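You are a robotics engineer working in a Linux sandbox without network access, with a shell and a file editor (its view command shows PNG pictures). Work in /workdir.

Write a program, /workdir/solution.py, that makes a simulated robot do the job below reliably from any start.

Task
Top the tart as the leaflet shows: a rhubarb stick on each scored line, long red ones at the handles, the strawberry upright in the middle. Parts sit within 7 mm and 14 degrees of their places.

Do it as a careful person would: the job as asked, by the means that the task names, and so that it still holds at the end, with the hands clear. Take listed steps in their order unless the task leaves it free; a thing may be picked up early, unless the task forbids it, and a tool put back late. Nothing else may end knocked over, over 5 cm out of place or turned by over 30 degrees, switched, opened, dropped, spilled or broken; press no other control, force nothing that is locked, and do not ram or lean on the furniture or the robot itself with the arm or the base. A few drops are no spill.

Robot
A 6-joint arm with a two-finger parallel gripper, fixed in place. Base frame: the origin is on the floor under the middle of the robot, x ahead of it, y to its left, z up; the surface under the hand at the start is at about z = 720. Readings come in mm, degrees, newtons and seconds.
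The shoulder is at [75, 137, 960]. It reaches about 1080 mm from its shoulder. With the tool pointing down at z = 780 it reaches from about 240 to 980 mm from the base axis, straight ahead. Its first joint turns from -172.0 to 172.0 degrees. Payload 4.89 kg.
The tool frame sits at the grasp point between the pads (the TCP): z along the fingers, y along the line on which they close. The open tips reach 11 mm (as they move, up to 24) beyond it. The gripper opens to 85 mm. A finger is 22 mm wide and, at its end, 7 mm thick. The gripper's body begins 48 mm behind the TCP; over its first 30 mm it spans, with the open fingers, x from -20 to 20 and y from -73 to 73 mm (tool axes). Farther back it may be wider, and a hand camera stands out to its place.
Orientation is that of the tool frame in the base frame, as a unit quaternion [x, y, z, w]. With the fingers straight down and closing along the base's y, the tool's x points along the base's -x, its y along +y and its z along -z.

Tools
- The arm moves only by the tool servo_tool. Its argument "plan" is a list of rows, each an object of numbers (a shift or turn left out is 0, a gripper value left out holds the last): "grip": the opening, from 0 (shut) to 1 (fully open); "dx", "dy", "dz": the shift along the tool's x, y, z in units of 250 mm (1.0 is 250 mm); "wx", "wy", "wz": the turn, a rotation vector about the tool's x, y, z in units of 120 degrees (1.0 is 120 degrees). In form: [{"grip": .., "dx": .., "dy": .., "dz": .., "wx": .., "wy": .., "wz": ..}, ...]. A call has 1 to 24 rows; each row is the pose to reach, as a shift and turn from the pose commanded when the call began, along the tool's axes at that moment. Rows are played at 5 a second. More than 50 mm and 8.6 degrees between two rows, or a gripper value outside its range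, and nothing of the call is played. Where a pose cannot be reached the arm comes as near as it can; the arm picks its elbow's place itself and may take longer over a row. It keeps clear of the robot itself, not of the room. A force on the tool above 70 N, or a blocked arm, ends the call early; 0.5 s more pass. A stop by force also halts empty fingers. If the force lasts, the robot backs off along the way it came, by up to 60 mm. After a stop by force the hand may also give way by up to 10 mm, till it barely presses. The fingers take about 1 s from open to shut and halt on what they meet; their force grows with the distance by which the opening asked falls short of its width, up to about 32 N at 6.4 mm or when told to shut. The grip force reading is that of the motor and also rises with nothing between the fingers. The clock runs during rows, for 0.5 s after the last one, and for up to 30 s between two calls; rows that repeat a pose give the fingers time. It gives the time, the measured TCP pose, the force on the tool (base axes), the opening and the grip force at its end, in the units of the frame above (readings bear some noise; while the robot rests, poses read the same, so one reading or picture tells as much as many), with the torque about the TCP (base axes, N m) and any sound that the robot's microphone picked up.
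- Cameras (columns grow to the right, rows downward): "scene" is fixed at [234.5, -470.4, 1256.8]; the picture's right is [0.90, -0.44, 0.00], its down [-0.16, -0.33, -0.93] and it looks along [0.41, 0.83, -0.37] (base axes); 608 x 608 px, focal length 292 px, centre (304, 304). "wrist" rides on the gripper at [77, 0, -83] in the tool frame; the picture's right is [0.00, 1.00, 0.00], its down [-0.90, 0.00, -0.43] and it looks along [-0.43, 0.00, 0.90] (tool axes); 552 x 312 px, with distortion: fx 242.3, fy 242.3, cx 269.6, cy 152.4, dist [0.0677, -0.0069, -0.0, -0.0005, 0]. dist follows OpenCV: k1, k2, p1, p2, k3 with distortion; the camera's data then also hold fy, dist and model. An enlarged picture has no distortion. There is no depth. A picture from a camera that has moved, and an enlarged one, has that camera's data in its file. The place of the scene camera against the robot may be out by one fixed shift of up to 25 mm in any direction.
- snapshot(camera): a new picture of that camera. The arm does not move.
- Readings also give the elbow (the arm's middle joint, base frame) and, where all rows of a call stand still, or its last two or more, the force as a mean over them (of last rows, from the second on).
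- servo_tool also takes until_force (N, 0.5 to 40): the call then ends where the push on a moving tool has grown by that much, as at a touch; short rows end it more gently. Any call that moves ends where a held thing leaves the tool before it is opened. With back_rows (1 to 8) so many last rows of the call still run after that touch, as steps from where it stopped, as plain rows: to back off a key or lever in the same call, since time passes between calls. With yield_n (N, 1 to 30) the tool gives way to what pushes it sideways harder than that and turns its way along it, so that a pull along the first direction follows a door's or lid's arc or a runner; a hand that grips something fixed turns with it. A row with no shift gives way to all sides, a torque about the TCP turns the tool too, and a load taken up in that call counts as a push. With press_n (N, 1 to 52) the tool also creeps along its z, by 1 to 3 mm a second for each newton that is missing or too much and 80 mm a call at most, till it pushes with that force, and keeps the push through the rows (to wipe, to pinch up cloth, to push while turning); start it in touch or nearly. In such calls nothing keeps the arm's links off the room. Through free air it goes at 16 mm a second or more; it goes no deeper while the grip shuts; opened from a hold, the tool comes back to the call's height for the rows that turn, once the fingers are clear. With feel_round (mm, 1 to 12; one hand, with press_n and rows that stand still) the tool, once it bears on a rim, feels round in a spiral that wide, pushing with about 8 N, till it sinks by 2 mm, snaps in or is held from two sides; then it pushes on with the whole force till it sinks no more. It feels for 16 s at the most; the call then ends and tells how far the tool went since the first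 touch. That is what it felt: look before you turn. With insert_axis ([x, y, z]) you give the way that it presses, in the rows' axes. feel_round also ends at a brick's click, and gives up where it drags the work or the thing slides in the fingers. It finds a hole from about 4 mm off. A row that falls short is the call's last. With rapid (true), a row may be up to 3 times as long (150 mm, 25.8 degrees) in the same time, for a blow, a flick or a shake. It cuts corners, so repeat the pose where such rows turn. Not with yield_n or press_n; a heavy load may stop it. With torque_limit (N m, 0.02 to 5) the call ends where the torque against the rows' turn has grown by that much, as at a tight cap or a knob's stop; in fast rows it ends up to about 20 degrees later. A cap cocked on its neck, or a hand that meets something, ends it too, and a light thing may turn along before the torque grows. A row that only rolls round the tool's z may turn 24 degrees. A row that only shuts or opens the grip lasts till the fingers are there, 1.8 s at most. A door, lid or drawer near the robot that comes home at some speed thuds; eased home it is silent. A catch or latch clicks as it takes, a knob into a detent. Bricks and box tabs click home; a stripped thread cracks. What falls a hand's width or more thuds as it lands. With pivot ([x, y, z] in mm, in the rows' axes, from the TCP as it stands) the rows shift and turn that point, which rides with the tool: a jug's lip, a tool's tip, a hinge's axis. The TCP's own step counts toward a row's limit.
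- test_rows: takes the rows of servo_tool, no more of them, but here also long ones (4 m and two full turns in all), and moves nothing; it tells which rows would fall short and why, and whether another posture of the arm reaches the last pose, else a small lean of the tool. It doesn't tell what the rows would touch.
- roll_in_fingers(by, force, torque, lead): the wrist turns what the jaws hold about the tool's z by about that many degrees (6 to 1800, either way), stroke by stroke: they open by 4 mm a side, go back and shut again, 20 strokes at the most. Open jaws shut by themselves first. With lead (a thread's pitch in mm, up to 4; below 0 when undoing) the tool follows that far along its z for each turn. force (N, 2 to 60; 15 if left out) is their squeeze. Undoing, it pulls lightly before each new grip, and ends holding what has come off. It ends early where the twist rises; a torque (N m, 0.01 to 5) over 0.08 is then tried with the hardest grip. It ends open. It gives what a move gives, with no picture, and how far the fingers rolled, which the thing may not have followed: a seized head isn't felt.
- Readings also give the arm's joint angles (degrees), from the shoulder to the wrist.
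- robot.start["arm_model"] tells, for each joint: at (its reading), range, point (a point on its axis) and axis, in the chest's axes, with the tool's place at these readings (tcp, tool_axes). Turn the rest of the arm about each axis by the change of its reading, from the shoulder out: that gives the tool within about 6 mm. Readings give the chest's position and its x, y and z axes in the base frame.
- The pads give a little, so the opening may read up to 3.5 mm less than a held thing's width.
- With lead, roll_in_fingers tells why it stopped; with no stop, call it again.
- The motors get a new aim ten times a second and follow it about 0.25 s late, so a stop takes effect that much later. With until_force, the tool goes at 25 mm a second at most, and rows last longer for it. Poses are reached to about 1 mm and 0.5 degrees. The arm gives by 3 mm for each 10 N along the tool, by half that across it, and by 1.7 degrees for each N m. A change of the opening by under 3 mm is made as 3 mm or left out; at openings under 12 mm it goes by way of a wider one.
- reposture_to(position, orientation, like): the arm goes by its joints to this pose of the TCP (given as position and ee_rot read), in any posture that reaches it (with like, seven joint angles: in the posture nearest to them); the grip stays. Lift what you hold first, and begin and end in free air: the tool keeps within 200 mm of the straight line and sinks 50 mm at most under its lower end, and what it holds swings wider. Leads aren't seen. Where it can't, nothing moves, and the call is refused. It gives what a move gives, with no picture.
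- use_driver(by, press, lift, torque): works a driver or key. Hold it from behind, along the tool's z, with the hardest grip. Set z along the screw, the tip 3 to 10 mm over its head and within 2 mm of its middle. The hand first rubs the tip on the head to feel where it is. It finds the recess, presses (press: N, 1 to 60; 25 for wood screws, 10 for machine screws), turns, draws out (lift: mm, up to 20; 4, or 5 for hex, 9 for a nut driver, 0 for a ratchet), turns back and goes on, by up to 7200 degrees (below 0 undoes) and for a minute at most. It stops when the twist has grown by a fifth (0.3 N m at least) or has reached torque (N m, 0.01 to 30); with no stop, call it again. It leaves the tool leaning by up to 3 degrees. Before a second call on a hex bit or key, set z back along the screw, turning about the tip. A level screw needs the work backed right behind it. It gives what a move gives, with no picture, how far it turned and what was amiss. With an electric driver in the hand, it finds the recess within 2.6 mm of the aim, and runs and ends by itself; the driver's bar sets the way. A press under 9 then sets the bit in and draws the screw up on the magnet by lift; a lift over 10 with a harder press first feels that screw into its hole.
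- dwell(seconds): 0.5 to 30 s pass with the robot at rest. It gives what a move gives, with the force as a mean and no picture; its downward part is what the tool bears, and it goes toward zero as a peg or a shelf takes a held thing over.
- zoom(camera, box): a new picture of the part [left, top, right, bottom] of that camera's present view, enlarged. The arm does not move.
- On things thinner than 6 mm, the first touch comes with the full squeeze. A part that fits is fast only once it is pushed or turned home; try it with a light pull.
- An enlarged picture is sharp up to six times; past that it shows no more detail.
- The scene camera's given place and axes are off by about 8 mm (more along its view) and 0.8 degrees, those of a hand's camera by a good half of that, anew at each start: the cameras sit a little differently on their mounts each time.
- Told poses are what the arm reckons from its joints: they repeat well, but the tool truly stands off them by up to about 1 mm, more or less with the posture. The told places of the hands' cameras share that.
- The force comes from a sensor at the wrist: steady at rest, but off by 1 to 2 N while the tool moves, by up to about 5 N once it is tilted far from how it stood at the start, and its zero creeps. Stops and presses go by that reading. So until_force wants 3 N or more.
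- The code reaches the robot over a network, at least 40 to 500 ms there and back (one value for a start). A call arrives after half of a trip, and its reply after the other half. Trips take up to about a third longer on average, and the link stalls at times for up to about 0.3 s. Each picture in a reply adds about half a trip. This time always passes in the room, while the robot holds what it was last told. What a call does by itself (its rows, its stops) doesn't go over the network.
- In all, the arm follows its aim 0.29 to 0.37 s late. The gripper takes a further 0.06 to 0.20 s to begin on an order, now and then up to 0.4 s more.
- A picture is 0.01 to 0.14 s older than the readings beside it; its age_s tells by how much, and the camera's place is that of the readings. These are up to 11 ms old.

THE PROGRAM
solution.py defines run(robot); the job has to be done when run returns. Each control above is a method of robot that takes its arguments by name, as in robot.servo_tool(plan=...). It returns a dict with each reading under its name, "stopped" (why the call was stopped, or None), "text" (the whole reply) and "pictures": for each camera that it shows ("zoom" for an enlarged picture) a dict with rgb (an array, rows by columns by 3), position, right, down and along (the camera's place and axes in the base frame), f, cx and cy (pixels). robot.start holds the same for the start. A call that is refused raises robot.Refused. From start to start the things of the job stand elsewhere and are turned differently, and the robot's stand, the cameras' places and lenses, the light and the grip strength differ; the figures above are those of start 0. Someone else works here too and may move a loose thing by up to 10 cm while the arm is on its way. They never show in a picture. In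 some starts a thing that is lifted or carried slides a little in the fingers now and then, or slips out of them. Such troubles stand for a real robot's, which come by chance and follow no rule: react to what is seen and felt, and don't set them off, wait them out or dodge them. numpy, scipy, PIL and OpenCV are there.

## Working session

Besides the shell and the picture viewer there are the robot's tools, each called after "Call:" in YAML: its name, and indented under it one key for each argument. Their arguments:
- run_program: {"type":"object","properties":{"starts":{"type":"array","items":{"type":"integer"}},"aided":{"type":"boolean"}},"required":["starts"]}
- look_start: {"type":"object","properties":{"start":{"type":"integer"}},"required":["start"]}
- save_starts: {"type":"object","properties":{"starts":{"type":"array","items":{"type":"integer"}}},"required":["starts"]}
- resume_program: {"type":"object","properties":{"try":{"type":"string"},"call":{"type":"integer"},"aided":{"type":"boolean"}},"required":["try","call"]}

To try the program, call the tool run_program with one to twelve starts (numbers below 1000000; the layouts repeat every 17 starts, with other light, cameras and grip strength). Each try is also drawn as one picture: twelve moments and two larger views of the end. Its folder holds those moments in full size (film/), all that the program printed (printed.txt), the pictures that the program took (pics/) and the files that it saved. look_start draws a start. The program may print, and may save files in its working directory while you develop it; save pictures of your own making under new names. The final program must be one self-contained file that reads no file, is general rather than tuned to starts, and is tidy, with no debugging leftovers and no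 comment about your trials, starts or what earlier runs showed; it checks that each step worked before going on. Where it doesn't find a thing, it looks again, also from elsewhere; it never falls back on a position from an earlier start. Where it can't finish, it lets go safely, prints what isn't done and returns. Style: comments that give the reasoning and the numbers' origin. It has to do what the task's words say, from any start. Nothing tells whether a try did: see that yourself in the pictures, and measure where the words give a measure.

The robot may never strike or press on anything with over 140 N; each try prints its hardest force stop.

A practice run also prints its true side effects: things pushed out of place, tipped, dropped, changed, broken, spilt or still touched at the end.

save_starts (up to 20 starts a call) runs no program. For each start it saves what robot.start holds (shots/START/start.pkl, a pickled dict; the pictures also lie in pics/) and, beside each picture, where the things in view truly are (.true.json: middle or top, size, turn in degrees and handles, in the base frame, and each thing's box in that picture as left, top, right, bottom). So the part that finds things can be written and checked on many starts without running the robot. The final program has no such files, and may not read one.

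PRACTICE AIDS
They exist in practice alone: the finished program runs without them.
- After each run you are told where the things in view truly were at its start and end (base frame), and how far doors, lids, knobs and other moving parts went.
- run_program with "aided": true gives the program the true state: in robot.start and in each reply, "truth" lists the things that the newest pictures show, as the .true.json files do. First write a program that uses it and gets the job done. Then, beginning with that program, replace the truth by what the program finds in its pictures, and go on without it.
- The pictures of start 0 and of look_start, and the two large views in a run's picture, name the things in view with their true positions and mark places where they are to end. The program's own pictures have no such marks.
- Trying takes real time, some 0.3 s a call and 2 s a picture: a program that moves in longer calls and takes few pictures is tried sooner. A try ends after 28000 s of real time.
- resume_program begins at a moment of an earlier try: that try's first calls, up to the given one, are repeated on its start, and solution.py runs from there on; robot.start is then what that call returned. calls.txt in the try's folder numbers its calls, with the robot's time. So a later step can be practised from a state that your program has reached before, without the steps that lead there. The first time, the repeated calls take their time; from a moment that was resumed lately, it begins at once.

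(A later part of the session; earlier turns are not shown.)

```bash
        @lru_cache(maxsize=None)
        def leg(a, b):
            cost, least = 0.0, 3
            for pose in self.arm.line(a, b, step=12, step_angle=4):
                room = self.room(pose, opening, load)
                if room == 0 and not (stuck and np.linalg.norm(pose.p - start.p) < 40 and pose.p[2] > start.p[2] - 15):
                    return np.inf, None
                cost += (30, 5, 0.7, 0)[room]
                least = min(least, room)
                if load is not None:                    # what slips out here could fall off the table
                    cost += 1.5 * self.world.read(self.world.near_edge, pose.apply(load.mean(0)))
            path = self.arm.line(a, b, step=(5, 5, 22, 40)[least], step_angle=(3, 3, 6, 7.5)[least])
            return cost + len(path), (path, least < 2)

        best = (np.inf, None)
        for out, back in product(exits(start), exits(goal)):
            stops = [start, *out, *back[::-1], goal]
            if sum(np.linalg.norm(a.p - b.p) / 40 + 1 for a, b in zip(stops, stops[1:])) < best[0]:
                costs, legs = zip(*(leg(a, b) for a, b in zip(stops, stops[1:])))
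                if sum(costs) < best[0]:
                    best = (sum(costs), legs)
        return best[1]
'''
open('src/60_plan.py','w').write(s)

s=open('src/00_head.py').read()
s=s.replace("from copy import copy\n","").replace("from itertools import combinations, product","from itertools import combinations, groupby, product")
open('src/00_head.py','w').write(s)
s=open('src/90_dev.py').read()
s=s.replace("_view0 = Eye._view",'''def _distinct(T):
    out = []
    for t in T:
        if all(angle_between(t[2].axes[:, 2], o[2].axes[:, 2]) > 12 for o in out): out.append(t)
    return out
_view0 = Eye._view''')
s=s.replace("if out.get('stopped'): log(","if out.get('stopped') and 'as much as was asked' not in out['stopped']: log(")
s=s.replace("out['text'][:400]","out['text'][-200:]")
s=s.replace('''    if tool is not None: e = e @ tool.axes
''','''    if np.linalg.norm(e) > 25: return '| TRUE ?'
    if tool is not None: e = e @ tool.axes
''')
open('src/90_dev.py','w').write(s)
E
cat > src/70_job.py <<'E'
# --------------------------------------------------------------------------- the job

class Stuck(Exception):
    """The job can't be carried on."""


class Slot:
    """Where one part belongs."""

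    def __init__(self, tart, kind, angle, radius):
        self.kind, self.angle = kind, angle
        self.pose = resting(kind, turn(UP, angle) @ tart.axes, tart.apply(radius * heading(angle)))
        self.part = None
        self.tries = self.misses = 0

    def __str__(self):
        return "the strawberry" if self.kind == "strawberry" else f"the {self.kind} stick {self.angle} degrees from the handle"

    def error(self, pose):
        """How far a part in this pose is from its place: mm and degrees."""
        off = self.pose.inverse() * pose
        twist = 0 if self.kind == "strawberry" else wrap(bearing(off.axes[:, 0]), 180)
        return np.linalg.norm(off.p), np.hypot(twist, angle_between(off.axes[:, 2], UP))

    def accept(self, part):
        """Counts the part as placed if it lies well within the 7 mm and 14 degrees allowed. At
        first the limit is the 4 mm gap to its neighbours; after two misses it is eased."""
        mm, degrees = self.error(part.pose)
        share = 0.5 if self.misses < 2 else 0.75
        if part.kind == self.kind and mm < 7 * share and degrees < 14 * share:
            self.part, part.placed = part, True
        return part.placed


def leaflet_slots(tart):
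    """In the leaflet's order. The radii are the middles of the scored lines; 0 degrees is at a handle."""
    rings = (("pink", 30, 37.0), ("red", 0, 82.5), ("green", 30, 82.5))
    return [Slot(tart, "strawberry", 0, 0)] + [Slot(tart, kind, first + 60 * k, radius)
                                               for kind, first, radius in rings for k in range(6)]


class Job:
    def __init__(self, robot):
        self.robot = robot
        self.arm = Arm(robot)
        self.eye = Eye(self.arm)
        self.world = None
        self.facing = 0.0               # the bearing across the table
        self.slots = []
        self.searches = 0

    # ---- getting about

    def go(self, pose, opening, part=None, in_hand=None):
        """Travels to `pose`, holding `part` if `in_hand` is given, and feels its way where there
        is little room. Returns whether it got there."""
        load = in_hand.apply(CORNERS[part.kind]) if in_hand else None
        legs = Planner(self.arm, self.world, part).route(pose, max(opening, self.arm.opening), load)
        if legs is None:
            log('  no route to', pose.p)
            return False
        for cramped, group in groupby(legs, key=lambda leg: leg[1]):
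            path = [pose for poses, _ in group for pose in poses]
            log('  cramped', len(path)) if cramped else None
            if not self.arm.play(path, None if in_hand else opening, **({"until_force": 8} if cramped else {})):
                log('  travel stopped', self.arm.pose.p, self.arm.reading['force'])
                return False
        return True

    def go_above(self, point, distance, opening=0.0, turn_by=0):
        """Aims the camera at `point` from as straight above as reach and room allow."""
        planner, routes = Planner(self.arm, self.world), 0
        inward = unit((self.world.tart.p - point) * [1, 1, 0])
        choices = product((0, 50, 100), (15, 5, -5, -15), (1, 0.8), (0, -35, 35))
        for shift, pitch, scale, more in sorted(choices, key=lambda c: c[0] / 4 - c[1] - 60 * c[2] + abs(c[3]) / 2):
            pose = self.eye.aimed_at(point + shift * inward, scale * distance, self.facing + turn_by + more, pitch)
            if routes < 4 and planner.room(pose, opening) == 3:
                routes += 1
                if self.go(pose, opening):
                    return True
        return False

    # ---- the first look round

    def tart_guesses(self):
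        """Where the tart may be: from the scene camera, and then from turning the hand's camera round."""
        ahead = np.array([300.0, 0.0, NOMINAL_TABLE + FILLING_DEPTH])
        home = self.arm.aim.at_height(max(self.arm.aim.p[2], NOMINAL_TABLE + CLUTTER_HEIGHT + 50))
        self.arm.move(home, opening=0)
        yield from tart_candidates(View(self.robot.start["pictures"]["scene"]), ahead[2], ahead, 900)
        for turn_by in (0, 60, -60, 120, -120):
            self.arm.move(self.arm.aim.at_height(home.p[2]), opening=0)
            self.arm.move(Pose(home.p, tool_axes(self.arm.azimuth(home.p) + turn_by, -15)))
            yield from tart_candidates(self.eye.look(), ahead[2], home.p, 700)[:1]

    def find_tart(self):
        """Looks at each guess from above till one proves to be the tart, and maps the table round it."""
        arm, eye = self.arm, self.eye
        open_air = np.vstack([arm.shoulder + ring(300, 0), arm.pose.p + ring(120, 0)])
        for number, guess in enumerate(self.tart_guesses()):
            poses = [eye.aimed_at(guess, 420, arm.azimuth(guess), pitch) for pitch in (12, 4, -4, -12, -20)]
            pose = next((pose for pose in poses if arm.wrist(pose)[1]), None)
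            if pose is None:
                continue
            # A doubtful guess may lie on a wall, so the hand feels its way there.
            path = arm.through([arm.aim.at_height(max(arm.aim.p[2], pose.p[2] - 20)), pose])
            arm.play(path, 0, **({"until_force": 12} if number else {}))
            view = eye.look()
            for centre in tart_candidates(view, guess[2], guess, 300)[:1]:
                if self.survey(view, centre, np.vstack([open_air, arm.wrist(arm.pose)[0][0] + ring(100, 0)])):
                    return
        raise Stuck("the tart was not found")

    def survey_points(self, shift=0):
        """Two rows along the table, before and behind the boards' middles."""
        across, along = heading(self.facing), heading(self.facing + 90)
        return [self.world.tart.p + a * across + (b + shift) * along
                for a, b in ((-150, 0), (-170, 210), (70, 200), (90, 0), (60, -240), (-90, -430), (-170, -220))]

    def survey(self, view, centre, open_air):
        """Maps the table, then measures the camera's mounting and the tart's frame. Returns
        False if what lies at `centre` isn't a scored tart."""
        arm, eye = self.arm, self.eye
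        filling = level_grid(centre, 60, 3, centre[2])
        clear = view.sample(view.clear, filling) > 0.99
        eye.cast = [np.median(view.sample(view.colour[i], filling)[clear]) - FILLING_COLOUR[i] for i in (0, 1)]
        views = [view.corrected(None, eye.cast)]
        self.world = World(views, Pose(centre, np.eye(3)), open_air, with_parts=False)
        self.facing = self.world.facing(arm.azimuth(centre))
        for number, point in enumerate(self.survey_points()):
            if self.go_above(point, 360):
                views.append(eye.look())
            if number in (0, 3, 6):                   # each new map frees the way to the next views
                self.world = World(views, self.world.tart, open_air, with_parts=False)

        # Turned views tell the camera's shift across, leaning ones its shift along its sight.
        planner, close = Planner(arm, self.world), []
        for further in (0, 40):
            for turn_by, distance, pitch in ((-95, 250, 15), (-80, 190, -15), (0, 200, -15),
                                             (60, 190, -15), (80, 250, 15), (0, 260, 15)):
                poses = [eye.aimed_at(centre, distance + further + more, self.facing + turn_by, share * pitch)
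                         for more, share in ((0, 1), (30, 1), (30, 0.5), (60, 0))]
                pose = next((pose for pose in poses if planner.room(pose, FULL_OPENING) == 3), None)
                if pose and self.go(pose, FULL_OPENING):
                    close.append(eye.look())
            found = calibrate(close[-6:], centre) if len(close) > 2 else None
            if found and found[2] < 0.8:
                fix, centre[2], _ = found
                frames = (read_scored_lines(view.corrected(fix, eye.cast), centre) for view in close[::-1])
                tart = next(filter(None, frames), None)
                if tart:
                    eye.fix = fix
                    self.world = World([view.corrected(fix, eye.cast) for view in views], tart, open_air)
                    self.slots = leaflet_slots(tart)
                    log('calibrated', fix[:3], np.degrees(fix[3:]).round(2).tolist(), round(found[2], 2), len(views), len(close), 'tart', tart.p, round(bearing(tart.axes[:, 0]), 1))
                    log('parts', {k: sum(p.kind == k for p in self.world.parts) for k in CORNERS})
                    _keep_world(self.world)
                    return True
        return False

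    def look_round(self, point, turn_by=0):
        if self.go_above(point, 300, turn_by=turn_by):
            self.world.observe(self.eye.look())

    def search(self, kind):
        """Looks over the table again, each time from other places, till a part of that kind turns up."""
        self.searches += 1
        log('search', kind)
        shift, turn_by = ((0, 0), (70, 45), (-70, -45))[self.searches % 3]
        for point in self.survey_points(shift):
            self.look_round(point, turn_by)
            if any(part.kind == kind and not part.placed and not part.failures for part in self.world.parts):
                return

    # ---- taking a part

    def side_view(self, part, yaw, opening):
        """A close picture of the part from about 30 degrees to one side of a camera that
        looks towards `yaw`, or None."""
        planner, choices, routes = Planner(self.arm, self.world, part), [], 0
        for turn_by, pitch, side, height in product((0, -45, 45, -90, 90, 180), (0, -20, 20), (1, -1), (170, 220)):
            sight = side * 0.55 * heading(yaw + turn_by + 90) + np.tan(np.radians(pitch - 11)) * heading(yaw + turn_by)
            camera = part.pose.p + height * (UP + sight)
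            rays = np.linspace(part.corners + 3 * UP, camera, 50)
            hidden = (self.world.read(planner.maps[0], rays) > rays[..., 2] + 1).any(0).mean()
            cost = (0.01 * abs(turn_by) + 0.03 * abs(pitch) + 0.01 * height + 8 * hidden
                    + 0.002 * np.linalg.norm(camera - self.world.tart.p))
            choices.append((cost, self.eye.tool_pose(camera, yaw + turn_by, pitch)))
        for _, pose in sorted(choices, key=lambda choice: choice[0]):
            if (routes < 4 and planner.room(pose, opening) == 3
                    and in_full_view(self.eye.view_from(pose, opening), part.kind, part.pose)):
                routes += 1
                if self.go(pose, opening):
                    return self.eye.close_up(part.surroundings(32))
        return None

    def measure(self, part, views):
        """Fits the part to its close pictures. Returns False if they don't show it in one place."""
        score, pose = self.world.fit(part, views)
        log('  fit', part.kind, len(views), round(score, 2), _desc(pose), _truth(Part(part.kind, pose)))
        if score > 0.45:
            part.pose = pose
        return score > 0.45

    def approach(self, part, slot):
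        """Looks at the part from two sides and ends above it. Returns the plan, or None if the
        part isn't as it was thought to be, can't be taken, or proves to lie in `slot` already."""
        def new_plan():
            return Planner(self.arm, self.world, part).plan(slot.pose if slot else None)

        kind, plan = part.kind, new_plan()
        yaw = self.arm.swing_and_roll(plan.grip.tool)[1] if plan else self.facing
        views = [self.side_view(part, yaw, plan.grip.opening if plan else 30)]
        if not views[0]:
            return None
        self.world.observe(views[0])
        if part not in self.world.parts or part.kind != kind:
            log('  gone or other kind')
            return None
        self.measure(part, views)
        plan = new_plan()
        for _ in range(4):
            if plan and self.go(plan.grip.above, plan.grip.opening):
                views.append(self.eye.close_up(part.surroundings(14)))
            elif len(views) == 1:
                views.append(self.side_view(part, yaw + 90, 30))
            else:
                log('  no plan' if not plan else '  no way there')
                return None
            if not views[-1] or not self.measure(part, views) or slot and slot.accept(part):
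                return None
            plan = new_plan()
            if plan:
                off = self.arm.aim.inverse() * plan.grip.above
                if np.linalg.norm(off.p) < 14 and Rotation.from_matrix(off.axes).magnitude() < np.radians(12):
                    return plan
        return None

    def holds(self, grip):
        return self.arm.reading["grip_force"] > 1 and abs(self.arm.opening - grip.width) < 3.5

    def take(self, part, grip):
        """Closes on the part and lifts it a little. Returns whether it is in the hand."""
        arm, back = self.arm, grip.above.p - grip.tool.p
        if abs(arm.opening - grip.opening) > 2:
            arm.set_opening(grip.opening)
        arm.feel([(grip.tool.shifted(0.7 * back), 5), (grip.tool, 4)], 5)
        if np.linalg.norm(arm.pose.p - grip.tool.p) > 2.5:
            log('  blocked on the way down', arm.pose.p - grip.tool.p, arm.reading['force'])
            arm.move(arm.aim.shifted(back), step=15)
            return False
        if part.kind == "strawberry":
            # It bruises under a firm grip, so the fingers close by steps till they press with
            # 2 N. They only obey a change of at least 3 mm.
            for under in (1.0, 1.8, 2.6):
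                arm.set_opening(grip.width - under + 3.3)
                arm.set_opening(grip.width - under)
                log('  berry', arm.opening, arm.reading['grip_force'])
                if arm.reading["grip_force"] > 2:
                    break
        else:
            arm.set_opening(grip.width - 5)
        log('  gripped', arm.opening, arm.reading['grip_force'], 'width', round(grip.width, 1), arm.reading['force'])
        if self.holds(grip) and arm.move(arm.aim.shifted(0.35 * back), step=10) and self.holds(grip):
            return True
        arm.set_opening(grip.opening)
        arm.move(arm.aim.shifted(back), step=15)
        return False

    # ---- setting it down

    def seen_in_hand(self, part, in_hand):
        """The part's pose in the tool frame, from a picture. The pads fix its place across them and
        two of its turns, but it can slide between them. They hide a stick's sides, not its ends."""
        tool = self.arm.pose
        part.pose = tool * in_hand
        view = self.eye.close_up(part.surroundings(14))
        score, pose = fit_outline([view], part.kind, part.pose, (5, 0.3, 0.6, 0.2, 0.8, 0.2), tool.axes, ends_only=True)
        seen = tool.inverse() * pose
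        log('  in hand', round(score, 2), seen.p - in_hand.p, Rotation.from_matrix(seen.axes @ in_hand.axes.T).as_rotvec(degrees=True), _truth(part, tool))
        return Pose(seen.p * [1, 0, 1], in_hand.axes) if score > 0.3 else in_hand

    def lower(self, tool):
        """Lowers the held part till it touches. Returns how far above `tool` that was."""
        arm = self.arm
        arm.feel([(tool.shifted(25 * UP), 5), (tool.shifted(5 * UP), 3.5), (tool.shifted(-5 * UP), 0.9)], 3)
        if arm.pose.p[2] > tool.p[2] + 2:               # the force reading may have been noise
            arm.feel([(tool.shifted(-5 * UP), 1.0)], 3)
        log('  touch', arm.pose.p - tool.p)
        return arm.pose.p[2] - tool.p[2]

    def release(self, grip):
        self.arm.set_opening(min(grip.opening, grip.width + 8))
        self.arm.move(self.arm.aim.shifted((STAND_OFF + 6) * UP), step=15)

    def set_down(self, part, plan):
        """Carries the part to its goal and lets go of it there. Returns whether that worked."""
        arm, grip, in_hand = self.arm, plan.grip, plan.grip.in_hand
        above = (plan.goal * in_hand.inverse()).shifted(STAND_OFF * UP)
        arrived = any(self.holds(grip) and self.go(above, grip.width, part, in_hand) for _ in range(2))
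        for _ in range(2):
            if not arrived or not self.holds(grip):
                break
            in_hand = self.seen_in_hand(part, in_hand)
            tool = plan.goal * in_hand.inverse()
            # Touching down much too early means that it has met a neighbour or the crust.
            if self.lower(tool) < 8 and self.holds(grip):
                part.pose = plan.goal
                self.release(grip)
                return True
            arm.move(above, step=15)
        if self.holds(grip):
            self.put_aside(part, grip, in_hand)
        return False

    def put_aside(self, part, grip, in_hand):
        """Gets rid of a held part as gently as it can: on a free spot, or else where the hand is."""
        arm = self.arm
        log('  put aside')
        for spot in self.world.free_spots(part):
            tool = resting(part.kind, arm.aim.axes @ in_hand.axes, spot) * in_hand.inverse()
            if self.go(tool.shifted(STAND_OFF * UP), grip.width, part, in_hand):
                break
        arm.feel([(arm.aim.at_height(self.world.table_z + 15), 2.5)], 3)
        self.release(grip)

    # ---- checking

    def check(self, slot, part, view):
        """Marks the part as placed if the picture shows it in the slot, and as loose if not."""
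        score, pose = fit_outline([view], part.kind, slot.pose, FLAT)
        log('  check', slot.kind, slot.angle, round(score, 2), 'off', np.array(slot.error(pose)), _truth(Part(part.kind, pose)))
        slot.part, part.placed = None, False
        if score > 0.5:
            part.pose = pose
            slot.accept(part)
        slot.misses += not part.placed
        return part.placed

    def inspect(self):
        """Checks every placed part from above and looks for strays. Returns whether all still lie well."""
        unchecked, well = [slot for slot in self.slots if slot.part], True
        log('inspect')
        for turn_by in (0, 90, -90):
            if not self.go_above(self.world.tart.p, 270, FULL_OPENING, turn_by):
                continue
            whole = self.eye.look()
            visible = [slot for slot in unchecked if in_full_view(whole, slot.kind, slot.pose)]
            while visible:
                view = self.eye.close_up(visible[-1].part.surroundings(45))
                for slot in {visible[-1], *(slot for slot in visible if in_full_view(view, slot.kind, slot.pose))}:
                    well &= self.check(slot, slot.part, view)
                    visible.remove(slot)
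                    unchecked.remove(slot)
            self.world.observe(whole)
            if not unchecked:
                break
        return well

    # ---- the work

    def choose(self, slot):
        """The part to move next for this slot: one that has strayed onto the tart, else the best of
        the right kind, or a neighbour that hems that one in. None if it is time to search."""
        loose = [part for part in self.world.parts if not part.placed]
        strays = [part for part in loose if part.failures < 3 and self.world.read(self.world.radius, part.pose.p) < CRUST_RADII[1]]
        wanted = [part for part in loose if part.kind == slot.kind]
        part = min(strays or wanted, default=None,
                   key=lambda part: 200 * part.failures - 300 * part.quality + np.linalg.norm(part.pose.p - slot.pose.p))
        if part and part.failures and not Planner(self.arm, self.world, part).plan(slot.pose if part in wanted else None):
            near = [other for other in loose if other is not part and other.failures < 2
                    and np.linalg.norm(other.pose.p - part.pose.p) < 70]
            part = min(near, key=lambda other: np.linalg.norm(other.pose.p - part.pose.p), default=part)
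        return None if part and part.failures > 1 and slot.tries % 3 == 0 else part

    def work_on(self, slot):
        """One move towards filling the slot."""
        part = self.choose(slot)
        if part is None:
            self.search(slot.kind)
            return
        log('slot', slot.kind, slot.angle, 'try', slot.tries, 'part', part.kind, part.pose.p, round(float(part.quality), 2))
        plan = self.approach(part, slot if part.kind == slot.kind else None)
        if part.placed:
            log('  in place already')
            return
        log('  plan', 'final' if plan.final else 'stage', round(plan.cost, 1), 'w', round(plan.grip.width), round(plan.grip.opening), 'lean', round(angle_between(plan.grip.tool.axes[:, 2], -UP)), 'in hand', plan.grip.in_hand.p, 'goal', _desc(plan.goal)) if plan else None
        if not plan or not self.take(part, plan.grip):
            part.failures += 1
            mishap = part.pose.p
        elif not self.set_down(part, plan):
            log('  lost at', self.arm.pose.p, self.arm.opening)
            self.world.parts.remove(part)
            mishap = self.arm.pose.at_height(self.world.table_z).p
        elif plan.final and not self.check(slot, part, self.eye.close_up(part.surroundings(14))):
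            mishap = slot.pose.p
        else:
            return
        # Something has moved or fallen. On the tart it may have pushed other parts.
        if self.world.read(self.world.radius, mishap) < CRUST_RADII[1] + 20:
            self.inspect()
        else:
            self.look_round(mishap)

    def run(self):
        self.find_tart()
        for _ in range(3):
            while slot := next((slot for slot in self.slots if not slot.part and slot.tries < 10), None):
                slot.tries += 1
                self.work_on(slot)
            self.inspect()
            loose = {part.kind for part in self.world.parts if not part.placed}
            again = [slot for slot in self.slots if not slot.part and (slot.kind in loose or slot.tries < 10)]
            if not again:
                return
            for slot in again:
                slot.tries = 4


def run(robot):
    job = Job(robot)
    try:
        job.run()
    except (Stuck, robot.Refused) as trouble:
        print("Stopped:", trouble)
    missing = [str(slot) for slot in job.slots if not slot.part] if job.slots else ["everything"]
    print("Not done: " + "; ".join(missing) if missing else "The tart is topped.")
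E
cat >> src/90_dev.py <<'E'
def _keep_world(w):
    import gzip
    d = {k: v for k, v in w.__dict__.items() if k not in ('grid', 'parts', 'tart')}
    d['tart'] = (w.tart.p, w.tart.axes); d['parts'] = [(p.kind, p.pose.p, p.pose.axes, p.quality) for p in w.parts]
    pickle.dump(d, gzip.open('world.pkl.gz', 'wb', 1))
E
cat >> dev.py <<'E'
def log(*a): print(*a)
_desc=lambda p: f"{p.p.round(1)} y{bearing(p.axes[:,0]):.0f} p{np.degrees(np.arcsin(np.clip(p.axes[2,0],-1,1))):.0f} r{np.degrees(np.arctan2(p.axes[2,1],p.axes[2,2])):.0f}"
def _distinct(T):
    out = []
    for t in T:
        if all(angle_between(t[2].axes[:, 2], o[2].axes[:, 2]) > 12 for o in out): out.append(t)
    return out
def load_world(d):
    import gzip
    D=pickle.load(gzip.open(d+'/world.pkl.gz')); w=World.__new__(World); w.__dict__.update(D)
    w.tart=Pose(*D['tart']); w.parts=[Part(k,Pose(p,a),q) for k,p,a,q in D['parts']]; w.grid=level_grid(w.tart.p,MAP_HALF,CELL,w.table_z); return w
E
cat > t1.py <<'E'
exec(open('dev.py').read())
import re
V=load_run('runs/010_start4'); L=open('runs/010_start4/log.txt').read()
I=[]
for m in list(re.finditer(r'v(\d+)\]\s+fit (\w+) 2 ([\d.]+) \[(.*?)\] y(-?\d+) p(-?\d+) r-?0',L))+list(re.finditer(r'v(\d+)\]\s+fit (straw\w+) 2 ([\d.]+) \[(.*?)\] y(-?\d+) p(-?\d+)',L)):
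    kind=m[2]; vs=V[int(m[1])-2:int(m[1])]; p=np.array(m[4].split(),float); R=turn(UP,float(m[5])); g=p-SIZE[kind][2]/2*UP
    t=time.time(); r=[fit_outline(vs,kind,resting(kind,R@turn(X_AXIS,a),g),FLAT) for a in (0,90,180,270)]
    r1=[fit_outline(vs[1:],kind,resting(kind,R@turn(X_AXIS,a),g),FLAT)[0] for a in (0,90,180,270)]
    print(m[1],kind,np.array([x[0] for x in r]),np.array(r1),(r[0][1].p-p).round(1),round(time.time()-t,2))
    if len(I)<6 and int(m[1]) in (19,97,120,140,15):
        for v in vs[:1+(int(m[1])==19)]:
            im=np.clip(v.rgb*1.6,0,255).astype('u1'); P,N,_=skin_outline(v,kind,r[0][1])
            for a,b in zip(v.project(P),v.project(P+N)): cv2.line(im,tuple(np.int32(a*16)),tuple(np.int32(b*16)),(0,255,255),1,cv2.LINE_AA,4)
            I.append(im)
tile(I,3)
E
./build.sh src/90_dev.py; python3 t1.py
```

```text
1642 solution.py
19 pink [0.88 0.82 0.55 0.56] [0.94 0.82 0.86 0.85] [ 0. -0. -0.] 0.19
23 pink [0.79 0.65 0.38 0.48] [0.87 0.53 0.65 0.6 ] [0.1 0.1 0. ] 0.18
31 pink [0.89 0.87 0.66 0.6 ] [0.94 0.93 0.94 0.85] [-0. -0.  0.] 0.18
34 pink [0.88 0.8  0.55 0.51] [0.91 0.68 0.78 0.7 ] [-0.  -0.1  0. ] 0.18
38 pink [0.82 0.49 0.53 0.81] [0.9  0.78 0.81 0.8 ] [ 0. -0. -0.] 0.18
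93 red [0.88 0.35 0.52 0.55] [0.86 0.59 0.73 0.58] [-0.1 -0.   0. ] 0.14
97 red [0.86 0.47 0.48 0.27] [0.83 0.56 0.68 0.59] [ 0.1 -0.1  0. ] 0.18
101 red [0.84 0.45 0.47 0.31] [0.86 0.58 0.75 0.6 ] [ 0.1 -0.1 -0. ] 0.18
105 red [0.89 0.5  0.52 0.3 ] [0.91 0.56 0.76 0.59] [ 0.  -0.1  0. ] 0.18
109 red [0.96 0.63 0.6  0.44] [0.96 0.53 0.86 0.5 ] [0. 0. 0.] 0.18
113 red [0.81 0.34 0.45 0.57] [0.81 0.58 0.65 0.59] [-0.1 -0.1  0. ] 0.15
116 red [0.85 0.36 0.46 0.56] [0.8  0.59 0.66 0.6 ] [-0.1 -0.   0. ] 0.17
120 green [0.85 0.31 0.47 0.51] [0.83 0.56 0.68 0.57] [-0.1 -0.1  0. ] 0.14
130 green [0.87 0.55 0.53 0.37] [0.91 0.58 0.8  0.54] [ 0.1 -0.   0. ] 0.18
136 green [0.82 0.34 0.5  0.48] [0.85 0.58 0.71 0.57] [0.1 0.  0. ] 0.18
140 green [0.79 0.52 0.52 0.39] [0.84 0.65 0.76 0.64] [-0. -0.  0.] 0.18
148 green [0.79 0.65 0.65 0.47] [0.82 0.73 0.7  0.56] [-0.2  0.1  0. ] 0.18
157 green [0.8  0.66 0.64 0.49] [0.83 0.64 0.75 0.63] [-0.4  0.2  0. ] 0.18
163 green [0.75 0.58 0.42 0.52] [0.79 0.59 0.68 0.6 ] [-0.3  0.4  0. ] 0.18
15 strawberry [0.94 0.48 0.41 0.55] [0.95 0.63 0.71 0.55] [ 0.1  0.1 -0.1] 0.17
```

View /workdir/tmp/a.png

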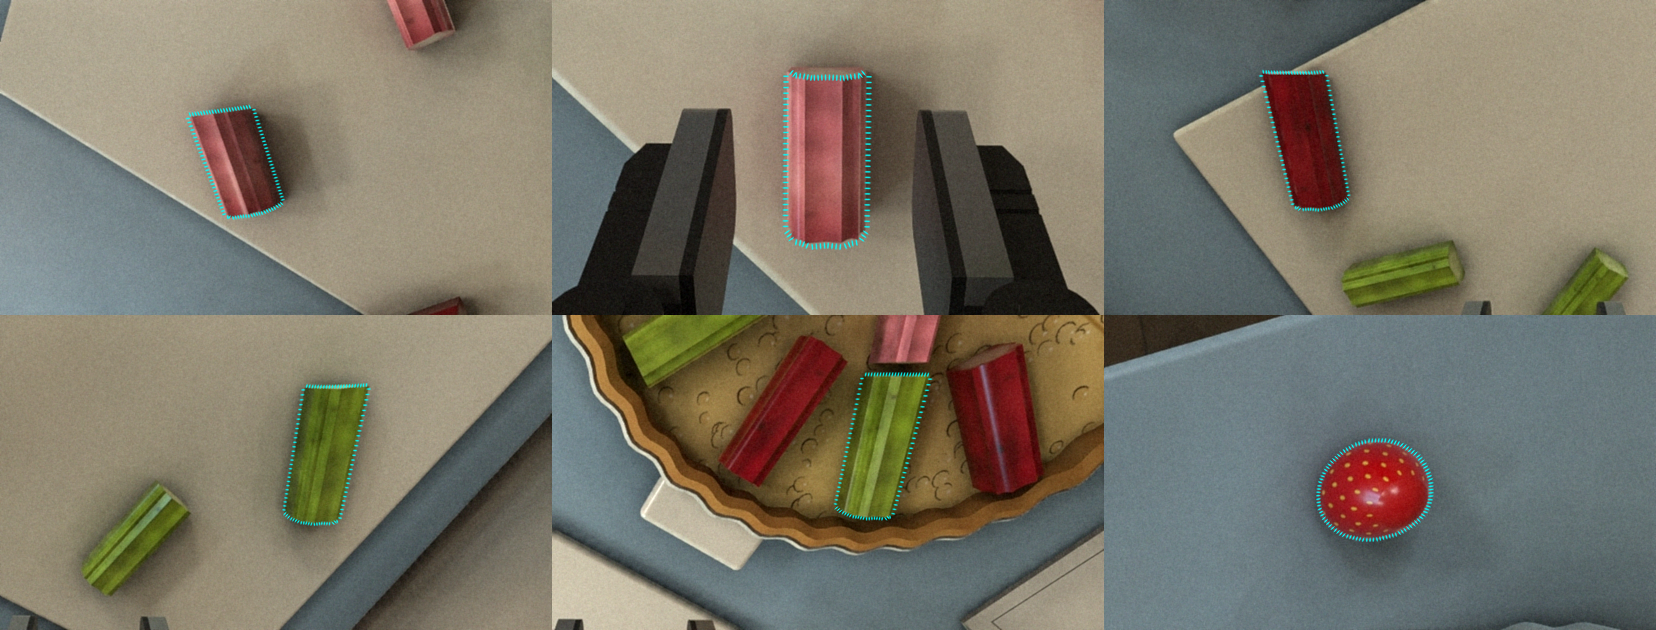

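```bash
cd /workdir && ls && wc -l src/*.py && cat build.sh && ls runs
```

```text
__pycache__
build.sh
dev.py
ex1.py
explore_base.py
mont.py
pics
runs
sheet.py
shots
show.py
solution.py
src
start0
t1.py
t_cal.py
t_col.py
t_fit.py
t_hand.py
t_rad.py
t_scene.py
t_world.py
t_world0.py
t_wrist.py
tmp
xs.py
    9 src/00_head.py
   91 src/10_camera.py
  171 src/20_arm.py
   48 src/25_hand.py
   42 src/27_eye.py
  132 src/30_tart.py
  236 src/40_parts.py
  249 src/50_world.py
  168 src/60_plan.py
  427 src/70_job.py
   52 src/90_dev.py
 1625 total
#!/bin/bash
# dev build: all modules plus the logging wrapper
cd /workdir; python3 - "$@" <<'P'
import glob,sys
fs=sorted(glob.glob('src/[0-8]*.py'))+sys.argv[1:]
open('solution.py','w').write('\n\n'.join(open(f).read().strip('\n')+'\n' for f in fs))
P
python3 -m py_compile solution.py && wc -l solution.py
002_start1
003_start5
004_start5
005_start0
007_start11
007_start13
007_start15
007_start3
008_start15
009_start13
009_start15
009_start5
010_start4
```

```bash
cd /workdir && cat src/00_head.py src/10_camera.py src/20_arm.py src/25_hand.py src/27_eye.py
```

```text
from functools import cached_property, lru_cache
from itertools import combinations, groupby, product

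import cv2
import numpy as np
from scipy import ndimage
from scipy.optimize import least_squares, minimize
from scipy.spatial.transform import Rotation

# --------------------------------------------------------------------------- pictures

class View:
    """A picture with its camera.

    `fingers` are the convex pieces of the hand that stand in the picture. `fix` is the
    camera's mounting error, a shift (mm) and a rotation vector in its own axes, and `cast`
    its colour cast; both are measured once the tart has been found."""

    def __init__(self, picture, fingers=(), fix=None, cast=(0, 0)):
        self.picture, self.fingers, self.fix, self.cast = picture, fingers, fix, cast
        self.rgb = np.ascontiguousarray(picture["rgb"])
        self.height, self.width = self.rgb.shape[:2]
        self.f = np.array([picture["f"], picture.get("fy", picture["f"])], float)
        self.centre = np.array([picture["cx"], picture["cy"]], float)
        self.dist = picture.get("dist")
        told = np.column_stack([picture["right"], picture["down"], picture["along"]])
        self.axes = Rotation.from_matrix(told).as_matrix()
        self.position = np.array(picture["position"], float)
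        if fix is not None:
            self.position = self.position + self.axes @ fix[:3]
            self.axes = self.axes @ Rotation.from_rotvec(fix[3:]).as_matrix()

    def corrected(self, fix, cast=(0, 0)):
        return View(self.picture, self.fingers, fix, cast)

    @cached_property
    def colour(self):
        """log(R/G), log(G/B) and log brightness. Shade leaves the first two alone and a
        colour cast only adds a constant to them."""
        logs = np.log(cv2.GaussianBlur(self.rgb.astype(np.float32), (0, 0), 0.7) + 6)
        return (logs[..., 0] - logs[..., 1] - np.float32(self.cast[0]),
                logs[..., 1] - logs[..., 2] - np.float32(self.cast[1]), logs.mean(-1))

    @cached_property
    def clear(self):
        """The pixels that the fingers don't hide. They are some 100 mm from the lens, and
        may seem 8 mm off their place until the mounting error is known."""
        hidden = np.zeros((self.height, self.width), np.uint8)
        margin = int((8 if self.fix is None else 1.2) * self.f[0] / 100) + 1
        for corners in self.fingers:
            hull = cv2.convexHull(np.round(self.project(corners)).astype(np.int32))
            cv2.fillConvexPoly(hidden, hull, 1)
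            cv2.polylines(hidden, [hull], True, 1, 2 * margin)
        return hidden == 0

    def _lens(self, xy):
        k1, k2, p1, p2, k3 = self.dist
        x, y = xy[..., 0], xy[..., 1]
        r2 = np.minimum(x * x + y * y, 4.0)   # the polynomial folds back far outside the picture
        radial = 1 + r2 * (k1 + r2 * (k2 + r2 * k3))
        return np.stack([x * radial + 2 * p1 * x * y + p2 * (r2 + 2 * x * x),
                         y * radial + p1 * (r2 + 2 * y * y) + 2 * p2 * x * y], -1)

    def project(self, points):
        """Array coordinates (column, row) of points; far off the picture if behind it."""
        local = (np.asarray(points, float) - self.position) @ self.axes
        xy = local[..., :2] / np.maximum(local[..., 2:], 1e-3)
        if self.dist is not None:
            xy = self._lens(xy)
        return xy * self.f + self.centre - 0.5

    def rays(self, pixels):
        seen = (np.asarray(pixels, float) + 0.5 - self.centre) / self.f
        xy = seen
        if self.dist is not None:
            for _ in range(8):
                xy = xy + seen - self._lens(xy)
        return np.concatenate([xy, np.ones_like(xy[..., :1])], -1) @ self.axes.T

    def on_plane(self, pixels, z):
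        """Where the pixels' rays meet the level plane at height z."""
        rays = self.rays(pixels)
        return self.position + rays * ((z - self.position[2]) / np.minimum(rays[..., 2:], -1e-3))

    def sample(self, image, points):
        """`image` (same size as the picture) read at a 2-d array of points; 0 outside."""
        uv = np.clip(self.project(points), -9, 9999).astype(np.float32)
        return cv2.remap(np.asarray(image, np.float32), uv[..., 0], uv[..., 1], cv2.INTER_LINEAR)


def level_grid(centre, half, cell, z):
    """Points of a square level grid; rows run along y, columns along x."""
    steps = np.arange(-half, half + cell / 2, cell)
    x, y = np.meshgrid(centre[0] + steps, centre[1] + steps)
    return np.stack([x, y, np.full_like(x, z)], -1)


def disc(radius):
    steps = np.arange(-int(radius), int(radius) + 1)
    return (np.hypot(*np.meshgrid(steps, steps)) <= radius + 0.25).astype(np.uint8)
# --------------------------------------------------------------------------- the arm

X_AXIS, Y_AXIS, UP = np.eye(3)
TOOL_DOWN = np.diag([-1.0, 1.0, -1.0])      # fingers down, camera looking towards +x
FULL_OPENING = 85.0


def unit(v):
    return np.asarray(v, float) / max(np.linalg.norm(v), 1e-9)


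def heading(degrees):
    return np.array([np.cos(np.radians(degrees)), np.sin(np.radians(degrees)), 0.0])


def bearing(v):
    return np.degrees(np.arctan2(v[1], v[0]))


def wrap(degrees, period=360.0):
    return (degrees + period / 2) % period - period / 2


def turn(axis, degrees):
    return Rotation.from_rotvec(unit(axis) * np.radians(degrees)).as_matrix()


def angle_between(a, b):
    return np.degrees(np.arccos(np.clip(unit(a) @ unit(b), -1, 1)))


def tool_axes(yaw, pitch=0.0):
    """The camera looks towards `yaw`; a positive pitch makes it look more steeply down."""
    return turn(UP, yaw) @ TOOL_DOWN @ turn([0, 1, 0], pitch)


class Pose:
    """A place and axes (as columns). `a * b` is b, given in a's frame, in the frame of a."""

    def __init__(self, p, axes):
        self.p, self.axes = np.array(p, float), np.array(axes, float)

    def __mul__(self, other):
        return Pose(self.apply(other.p), self.axes @ other.axes)

    def inverse(self):
        return Pose(-self.p @ self.axes, self.axes.T)

    def apply(self, points):
        return np.asarray(points, float) @ self.axes.T + self.p

    def shifted(self, by):
        return Pose(self.p + by, self.axes)

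    def at_height(self, z):
        return Pose([self.p[0], self.p[1], z], self.axes)


def tip_reach(opening):
    """How far the fingertips stand beyond the TCP: 11 mm open, 24 mm shut, on the arc
    of the 57 mm finger links."""
    return np.sqrt(57.15 ** 2 - (opening / 2 - 5.4) ** 2) - 32.8


class Arm:
    """Moves the tool between poses of the base frame and knows what it can reach."""

    def __init__(self, robot):
        self.robot = robot
        self.reading = robot.start
        self.aim = self.pose
        self.asked_opening = robot.start["opening"]
        # Link lengths, from the joints' points: base, shoulder, (unused), elbow, three of the wrist.
        model = robot.start["arm_model"]
        point, axis = np.array(model["point"]), np.array(model["axis"])
        self.shoulder = point[0] + robot.start["chest position"]
        flat = point - np.outer((point - point[0]) @ axis[1], axis[1])
        self.span = np.linalg.norm(flat[3] - flat[1]) + np.linalg.norm(flat[4] - flat[3])
        self.side_step = (point[5] - point[0]) @ axis[1]
        self.wrist_link = abs((point[6] - point[5]) @ axis[5])
        self.hand_length = abs((np.array(model["tcp"]) - point[5]) @ axis[6])

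    @property
    def pose(self):
        return Pose(self.reading["position"], Rotation.from_quat(self.reading["ee_rot"]).as_matrix())

    @property
    def opening(self):
        return self.reading["opening"]

    def azimuth(self, p):
        return bearing(np.asarray(p)[:2] - self.shoulder[:2])

    def wrist(self, pose):
        """For a tool pose: the centres of the wrist's three housings, and whether the
        arm gets there in its present posture with some room at every joint."""
        outer = pose.p - self.hand_length * pose.axes[:, 2]
        radius = max(np.linalg.norm((outer - self.shoulder)[:2]), self.side_step + 1)
        left = heading(self.azimuth(outer) - np.degrees(np.arcsin(self.side_step / radius)) + 90)
        back = np.cross(left, pose.axes[:, 2])
        middle = outer + self.wrist_link * unit(back)
        inner = middle - self.side_step * left
        roll = np.degrees(np.arctan2(back @ pose.axes[:, 1], back @ pose.axes[:, 0]))
        stretch = np.linalg.norm(inner - self.shoulder)
        # A stretched elbow and a wrist with its outer axes in line are singular.
        fine = 330 < stretch < self.span - 15 and abs(roll) < 166 and np.linalg.norm(back) > 0.4
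        return np.array([outer, middle, inner]), fine

    def swing_and_roll(self, pose):
        down = pose.axes[:, 2]
        swing = unit(np.cross(-UP, down)) * np.radians(angle_between(-UP, down))
        level = Rotation.from_rotvec(-swing).as_matrix() @ pose.axes
        azimuth = self.azimuth(pose.p)
        # The last joint's dead zone lies half a turn from the arm's own plane, which
        # runs about 12 degrees to the right of the tool.
        return swing, azimuth - 12 + wrap(bearing(-level[:, 0]) - azimuth + 12)

    def line(self, start, end, step=40.0, step_angle=7.5):
        """Poses along the straight way, easing in and out. The tool rolls the way round
        that keeps the last joint within its range."""
        (swing0, yaw0), (swing1, yaw1) = self.swing_and_roll(start), self.swing_and_roll(end)
        angle = np.hypot(yaw1 - yaw0, np.degrees(np.linalg.norm(swing1 - swing0))) * 1.1
        steps = max(np.linalg.norm(end.p - start.p) / step, angle / step_angle)
        if steps < 0.005:
            return [end]
        speeds = np.array([0.5] + [1.0] * int(np.ceil(max(steps - 0.8, 0))) + [0.3])
        return [Pose(start.p + t * (end.p - start.p),
                     Rotation.from_rotvec(swing0 + t * (swing1 - swing0)).as_matrix()
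                     @ tool_axes(yaw0 + t * (yaw1 - yaw0)))
                for t in np.cumsum(speeds) / speeds.sum()]

    def through(self, poses, start=None, **steps):
        path = []
        for pose in poses:
            path += self.line(path[-1] if path else start or self.aim, pose, **steps)
        return path

    def play(self, path, opening=None, **options):
        """Plays a path, 24 rows a call. Returns False if it was stopped or fell short."""
        if opening is not None:
            self.asked_opening = opening
        for first in range(0, len(path), 24):
            rows, part = [], path[first:first + 24]
            for pose in part:
                step = self.aim.inverse() * pose
                values = np.r_[step.p / 250, Rotation.from_matrix(step.axes).as_rotvec(degrees=True) / 120]
                rows.append(dict(zip(("dx", "dy", "dz", "wx", "wy", "wz"), map(float, values))))
                if opening is not None:
                    rows[-1]["grip"] = float(np.clip(opening / FULL_OPENING, 0, 1))
            self.reading = self.robot.servo_tool(plan=rows, **options)
            self.aim = part[-1]
            error = self.aim.inverse() * self.pose
            miss = max(np.linalg.norm(error.p), 2 * np.degrees(Rotation.from_matrix(error.axes).magnitude()))
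            if self.reading["stopped"] or miss > 2.5:
                self.aim = self.pose          # the robot, too, goes on from where it got to
            if self.reading["stopped"] or miss > 6:
                return False
        return True

    def move(self, *poses, opening=None, **steps):
        return self.play(self.through(poses, **steps), opening)

    def feel(self, stops, force):
        """Goes through (pose, mm a row) stops till it meets that force. Returns True if it did."""
        path = []
        for pose, step in stops:
            path += self.line(path[-1] if path else self.aim, pose, step=step, step_angle=4)
        return not self.play(path, until_force=force)

    def set_opening(self, opening):
        self.play([self.aim] * 2, opening)
# --------------------------------------------------------------------------- the hand's shape

CAMERA_IN_TOOL = np.array([77.0, 0.0, -83.0])


def finger_sections(opening):
    """Cross-sections (z, inner y, outer y, half thickness in x) of one finger with its
    links, from the tip back to the gripper's body."""
    tip, gap = tip_reach(opening), opening / 2
    knuckle = 64 + 9 * opening / FULL_OPENING
    return np.array([(tip, gap, gap + 7, 11), (tip - 9, gap, gap + 8, 11), (tip - 14, gap, gap + 13, 11),
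                     (tip - 38, gap, gap + 16, 12), (tip - 50, gap, gap + 31, 17),
                     (-48, 0.8 * gap, knuckle, 20), (-78, 0, knuckle, 20)])


def section_corners(section, side):
    z, inner, outer, half = section
    return np.array([(x, side * y, z) for x in (-half, half) for y in (inner, outer)])


def ring(radius, z, count=20):
    return np.array([radius * heading(a) + z * UP for a in np.arange(0, 360, 360 / count)])


@lru_cache(maxsize=None)
def hand_points(opening):
    """Points on the surface of the hand, in the tool frame."""
    sections = finger_sections(opening)
    points = []
    for a, b in zip(sections, sections[1:]):
        for z, inner, outer, half in np.linspace(a, b, int((a[0] - b[0]) / 8) + 1, endpoint=False):
            ys = (inner, (inner + outer) / 2, outer)
            points += [(x, side * y, z) for x in np.linspace(-half, half, 5) for y in ys for side in (1, -1)]
    camera = CAMERA_IN_TOOL + 22 * np.array([unit(d) for d in product((-1, 0, 1), repeat=3)])
    box = list(product((-40, -62), (-20, 0, 20), (-85, -110, -135)))       # opposite the camera
    body = [ring(40, z) for z in (-78, -100, -125)] + [ring(45, z) for z in (-150, -175, -200)]
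    return np.vstack([points, camera, box, *body])


# The three housings of the wrist count as balls of this radius.
WRIST_BALL = 66 * np.array([unit(d) for d in product((-1, 0, 1), repeat=3)])


def finger_hulls(pose, opening):
    """The corners of the convex pieces of both fingers, as far as the camera sees them."""
    sections = finger_sections(opening)
    return [pose.apply(np.vstack([section_corners(a, side), section_corners(b, side)]))
            for a, b in zip(sections, sections[1:-1]) for side in (1, -1)]
class Eye:
    """The hand camera."""

    def __init__(self, arm):
        self.arm = arm
        self.fix, self.cast = None, (0, 0)
        self.first = arm.robot.start["pictures"]["wrist"]
        told = View(self.first)
        self.mount = arm.pose.inverse() * Pose(told.position, told.axes)

    def view_from(self, pose, opening):
        """The geometry of the picture that it would take at this tool pose."""
        camera = pose * self.mount
        picture = dict(self.first, position=camera.p, **dict(zip(("right", "down", "along"), camera.axes.T)))
        return View(picture, finger_hulls(pose, opening), self.fix)

    def tool_pose(self, position, yaw, pitch):
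        """The tool pose that puts the camera at `position`."""
        axes = tool_axes(yaw, pitch)
        return Pose(position - axes @ self.mount.p, axes)

    def aimed_at(self, point, distance, yaw, pitch):
        """The tool pose from which `point` lies 8 degrees above the picture's middle, clear of the fingers."""
        sight = tool_axes(yaw, pitch + 8) @ self.mount.axes[:, 2]
        return self.tool_pose(point - distance * sight, yaw, pitch)

    def _view(self, picture):
        return View(picture, finger_hulls(self.arm.pose, self.arm.opening), self.fix, self.cast)

    def look(self):
        return self._view(self.arm.robot.snapshot(camera="wrist")["pictures"]["wrist"])

    def close_up(self, points):
        """An enlarged picture that holds these points, as far as the camera sees them."""
        whole = self.view_from(self.arm.pose, self.arm.opening)
        pixels = whole.project(points)
        low, high = pixels.min(0), pixels.max(0)
        size = np.array([whole.width, whole.height])
        half = size * np.clip(((high - low) / size).max(), 1 / 6, 1) / 2
        middle = np.clip((low + high) / 2, half, size - half)
        box = [int(round(v)) for v in np.r_[middle - half, middle + half]]
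        return self._view(self.arm.robot.zoom(camera="wrist", box=box)["pictures"]["zoom"])
```

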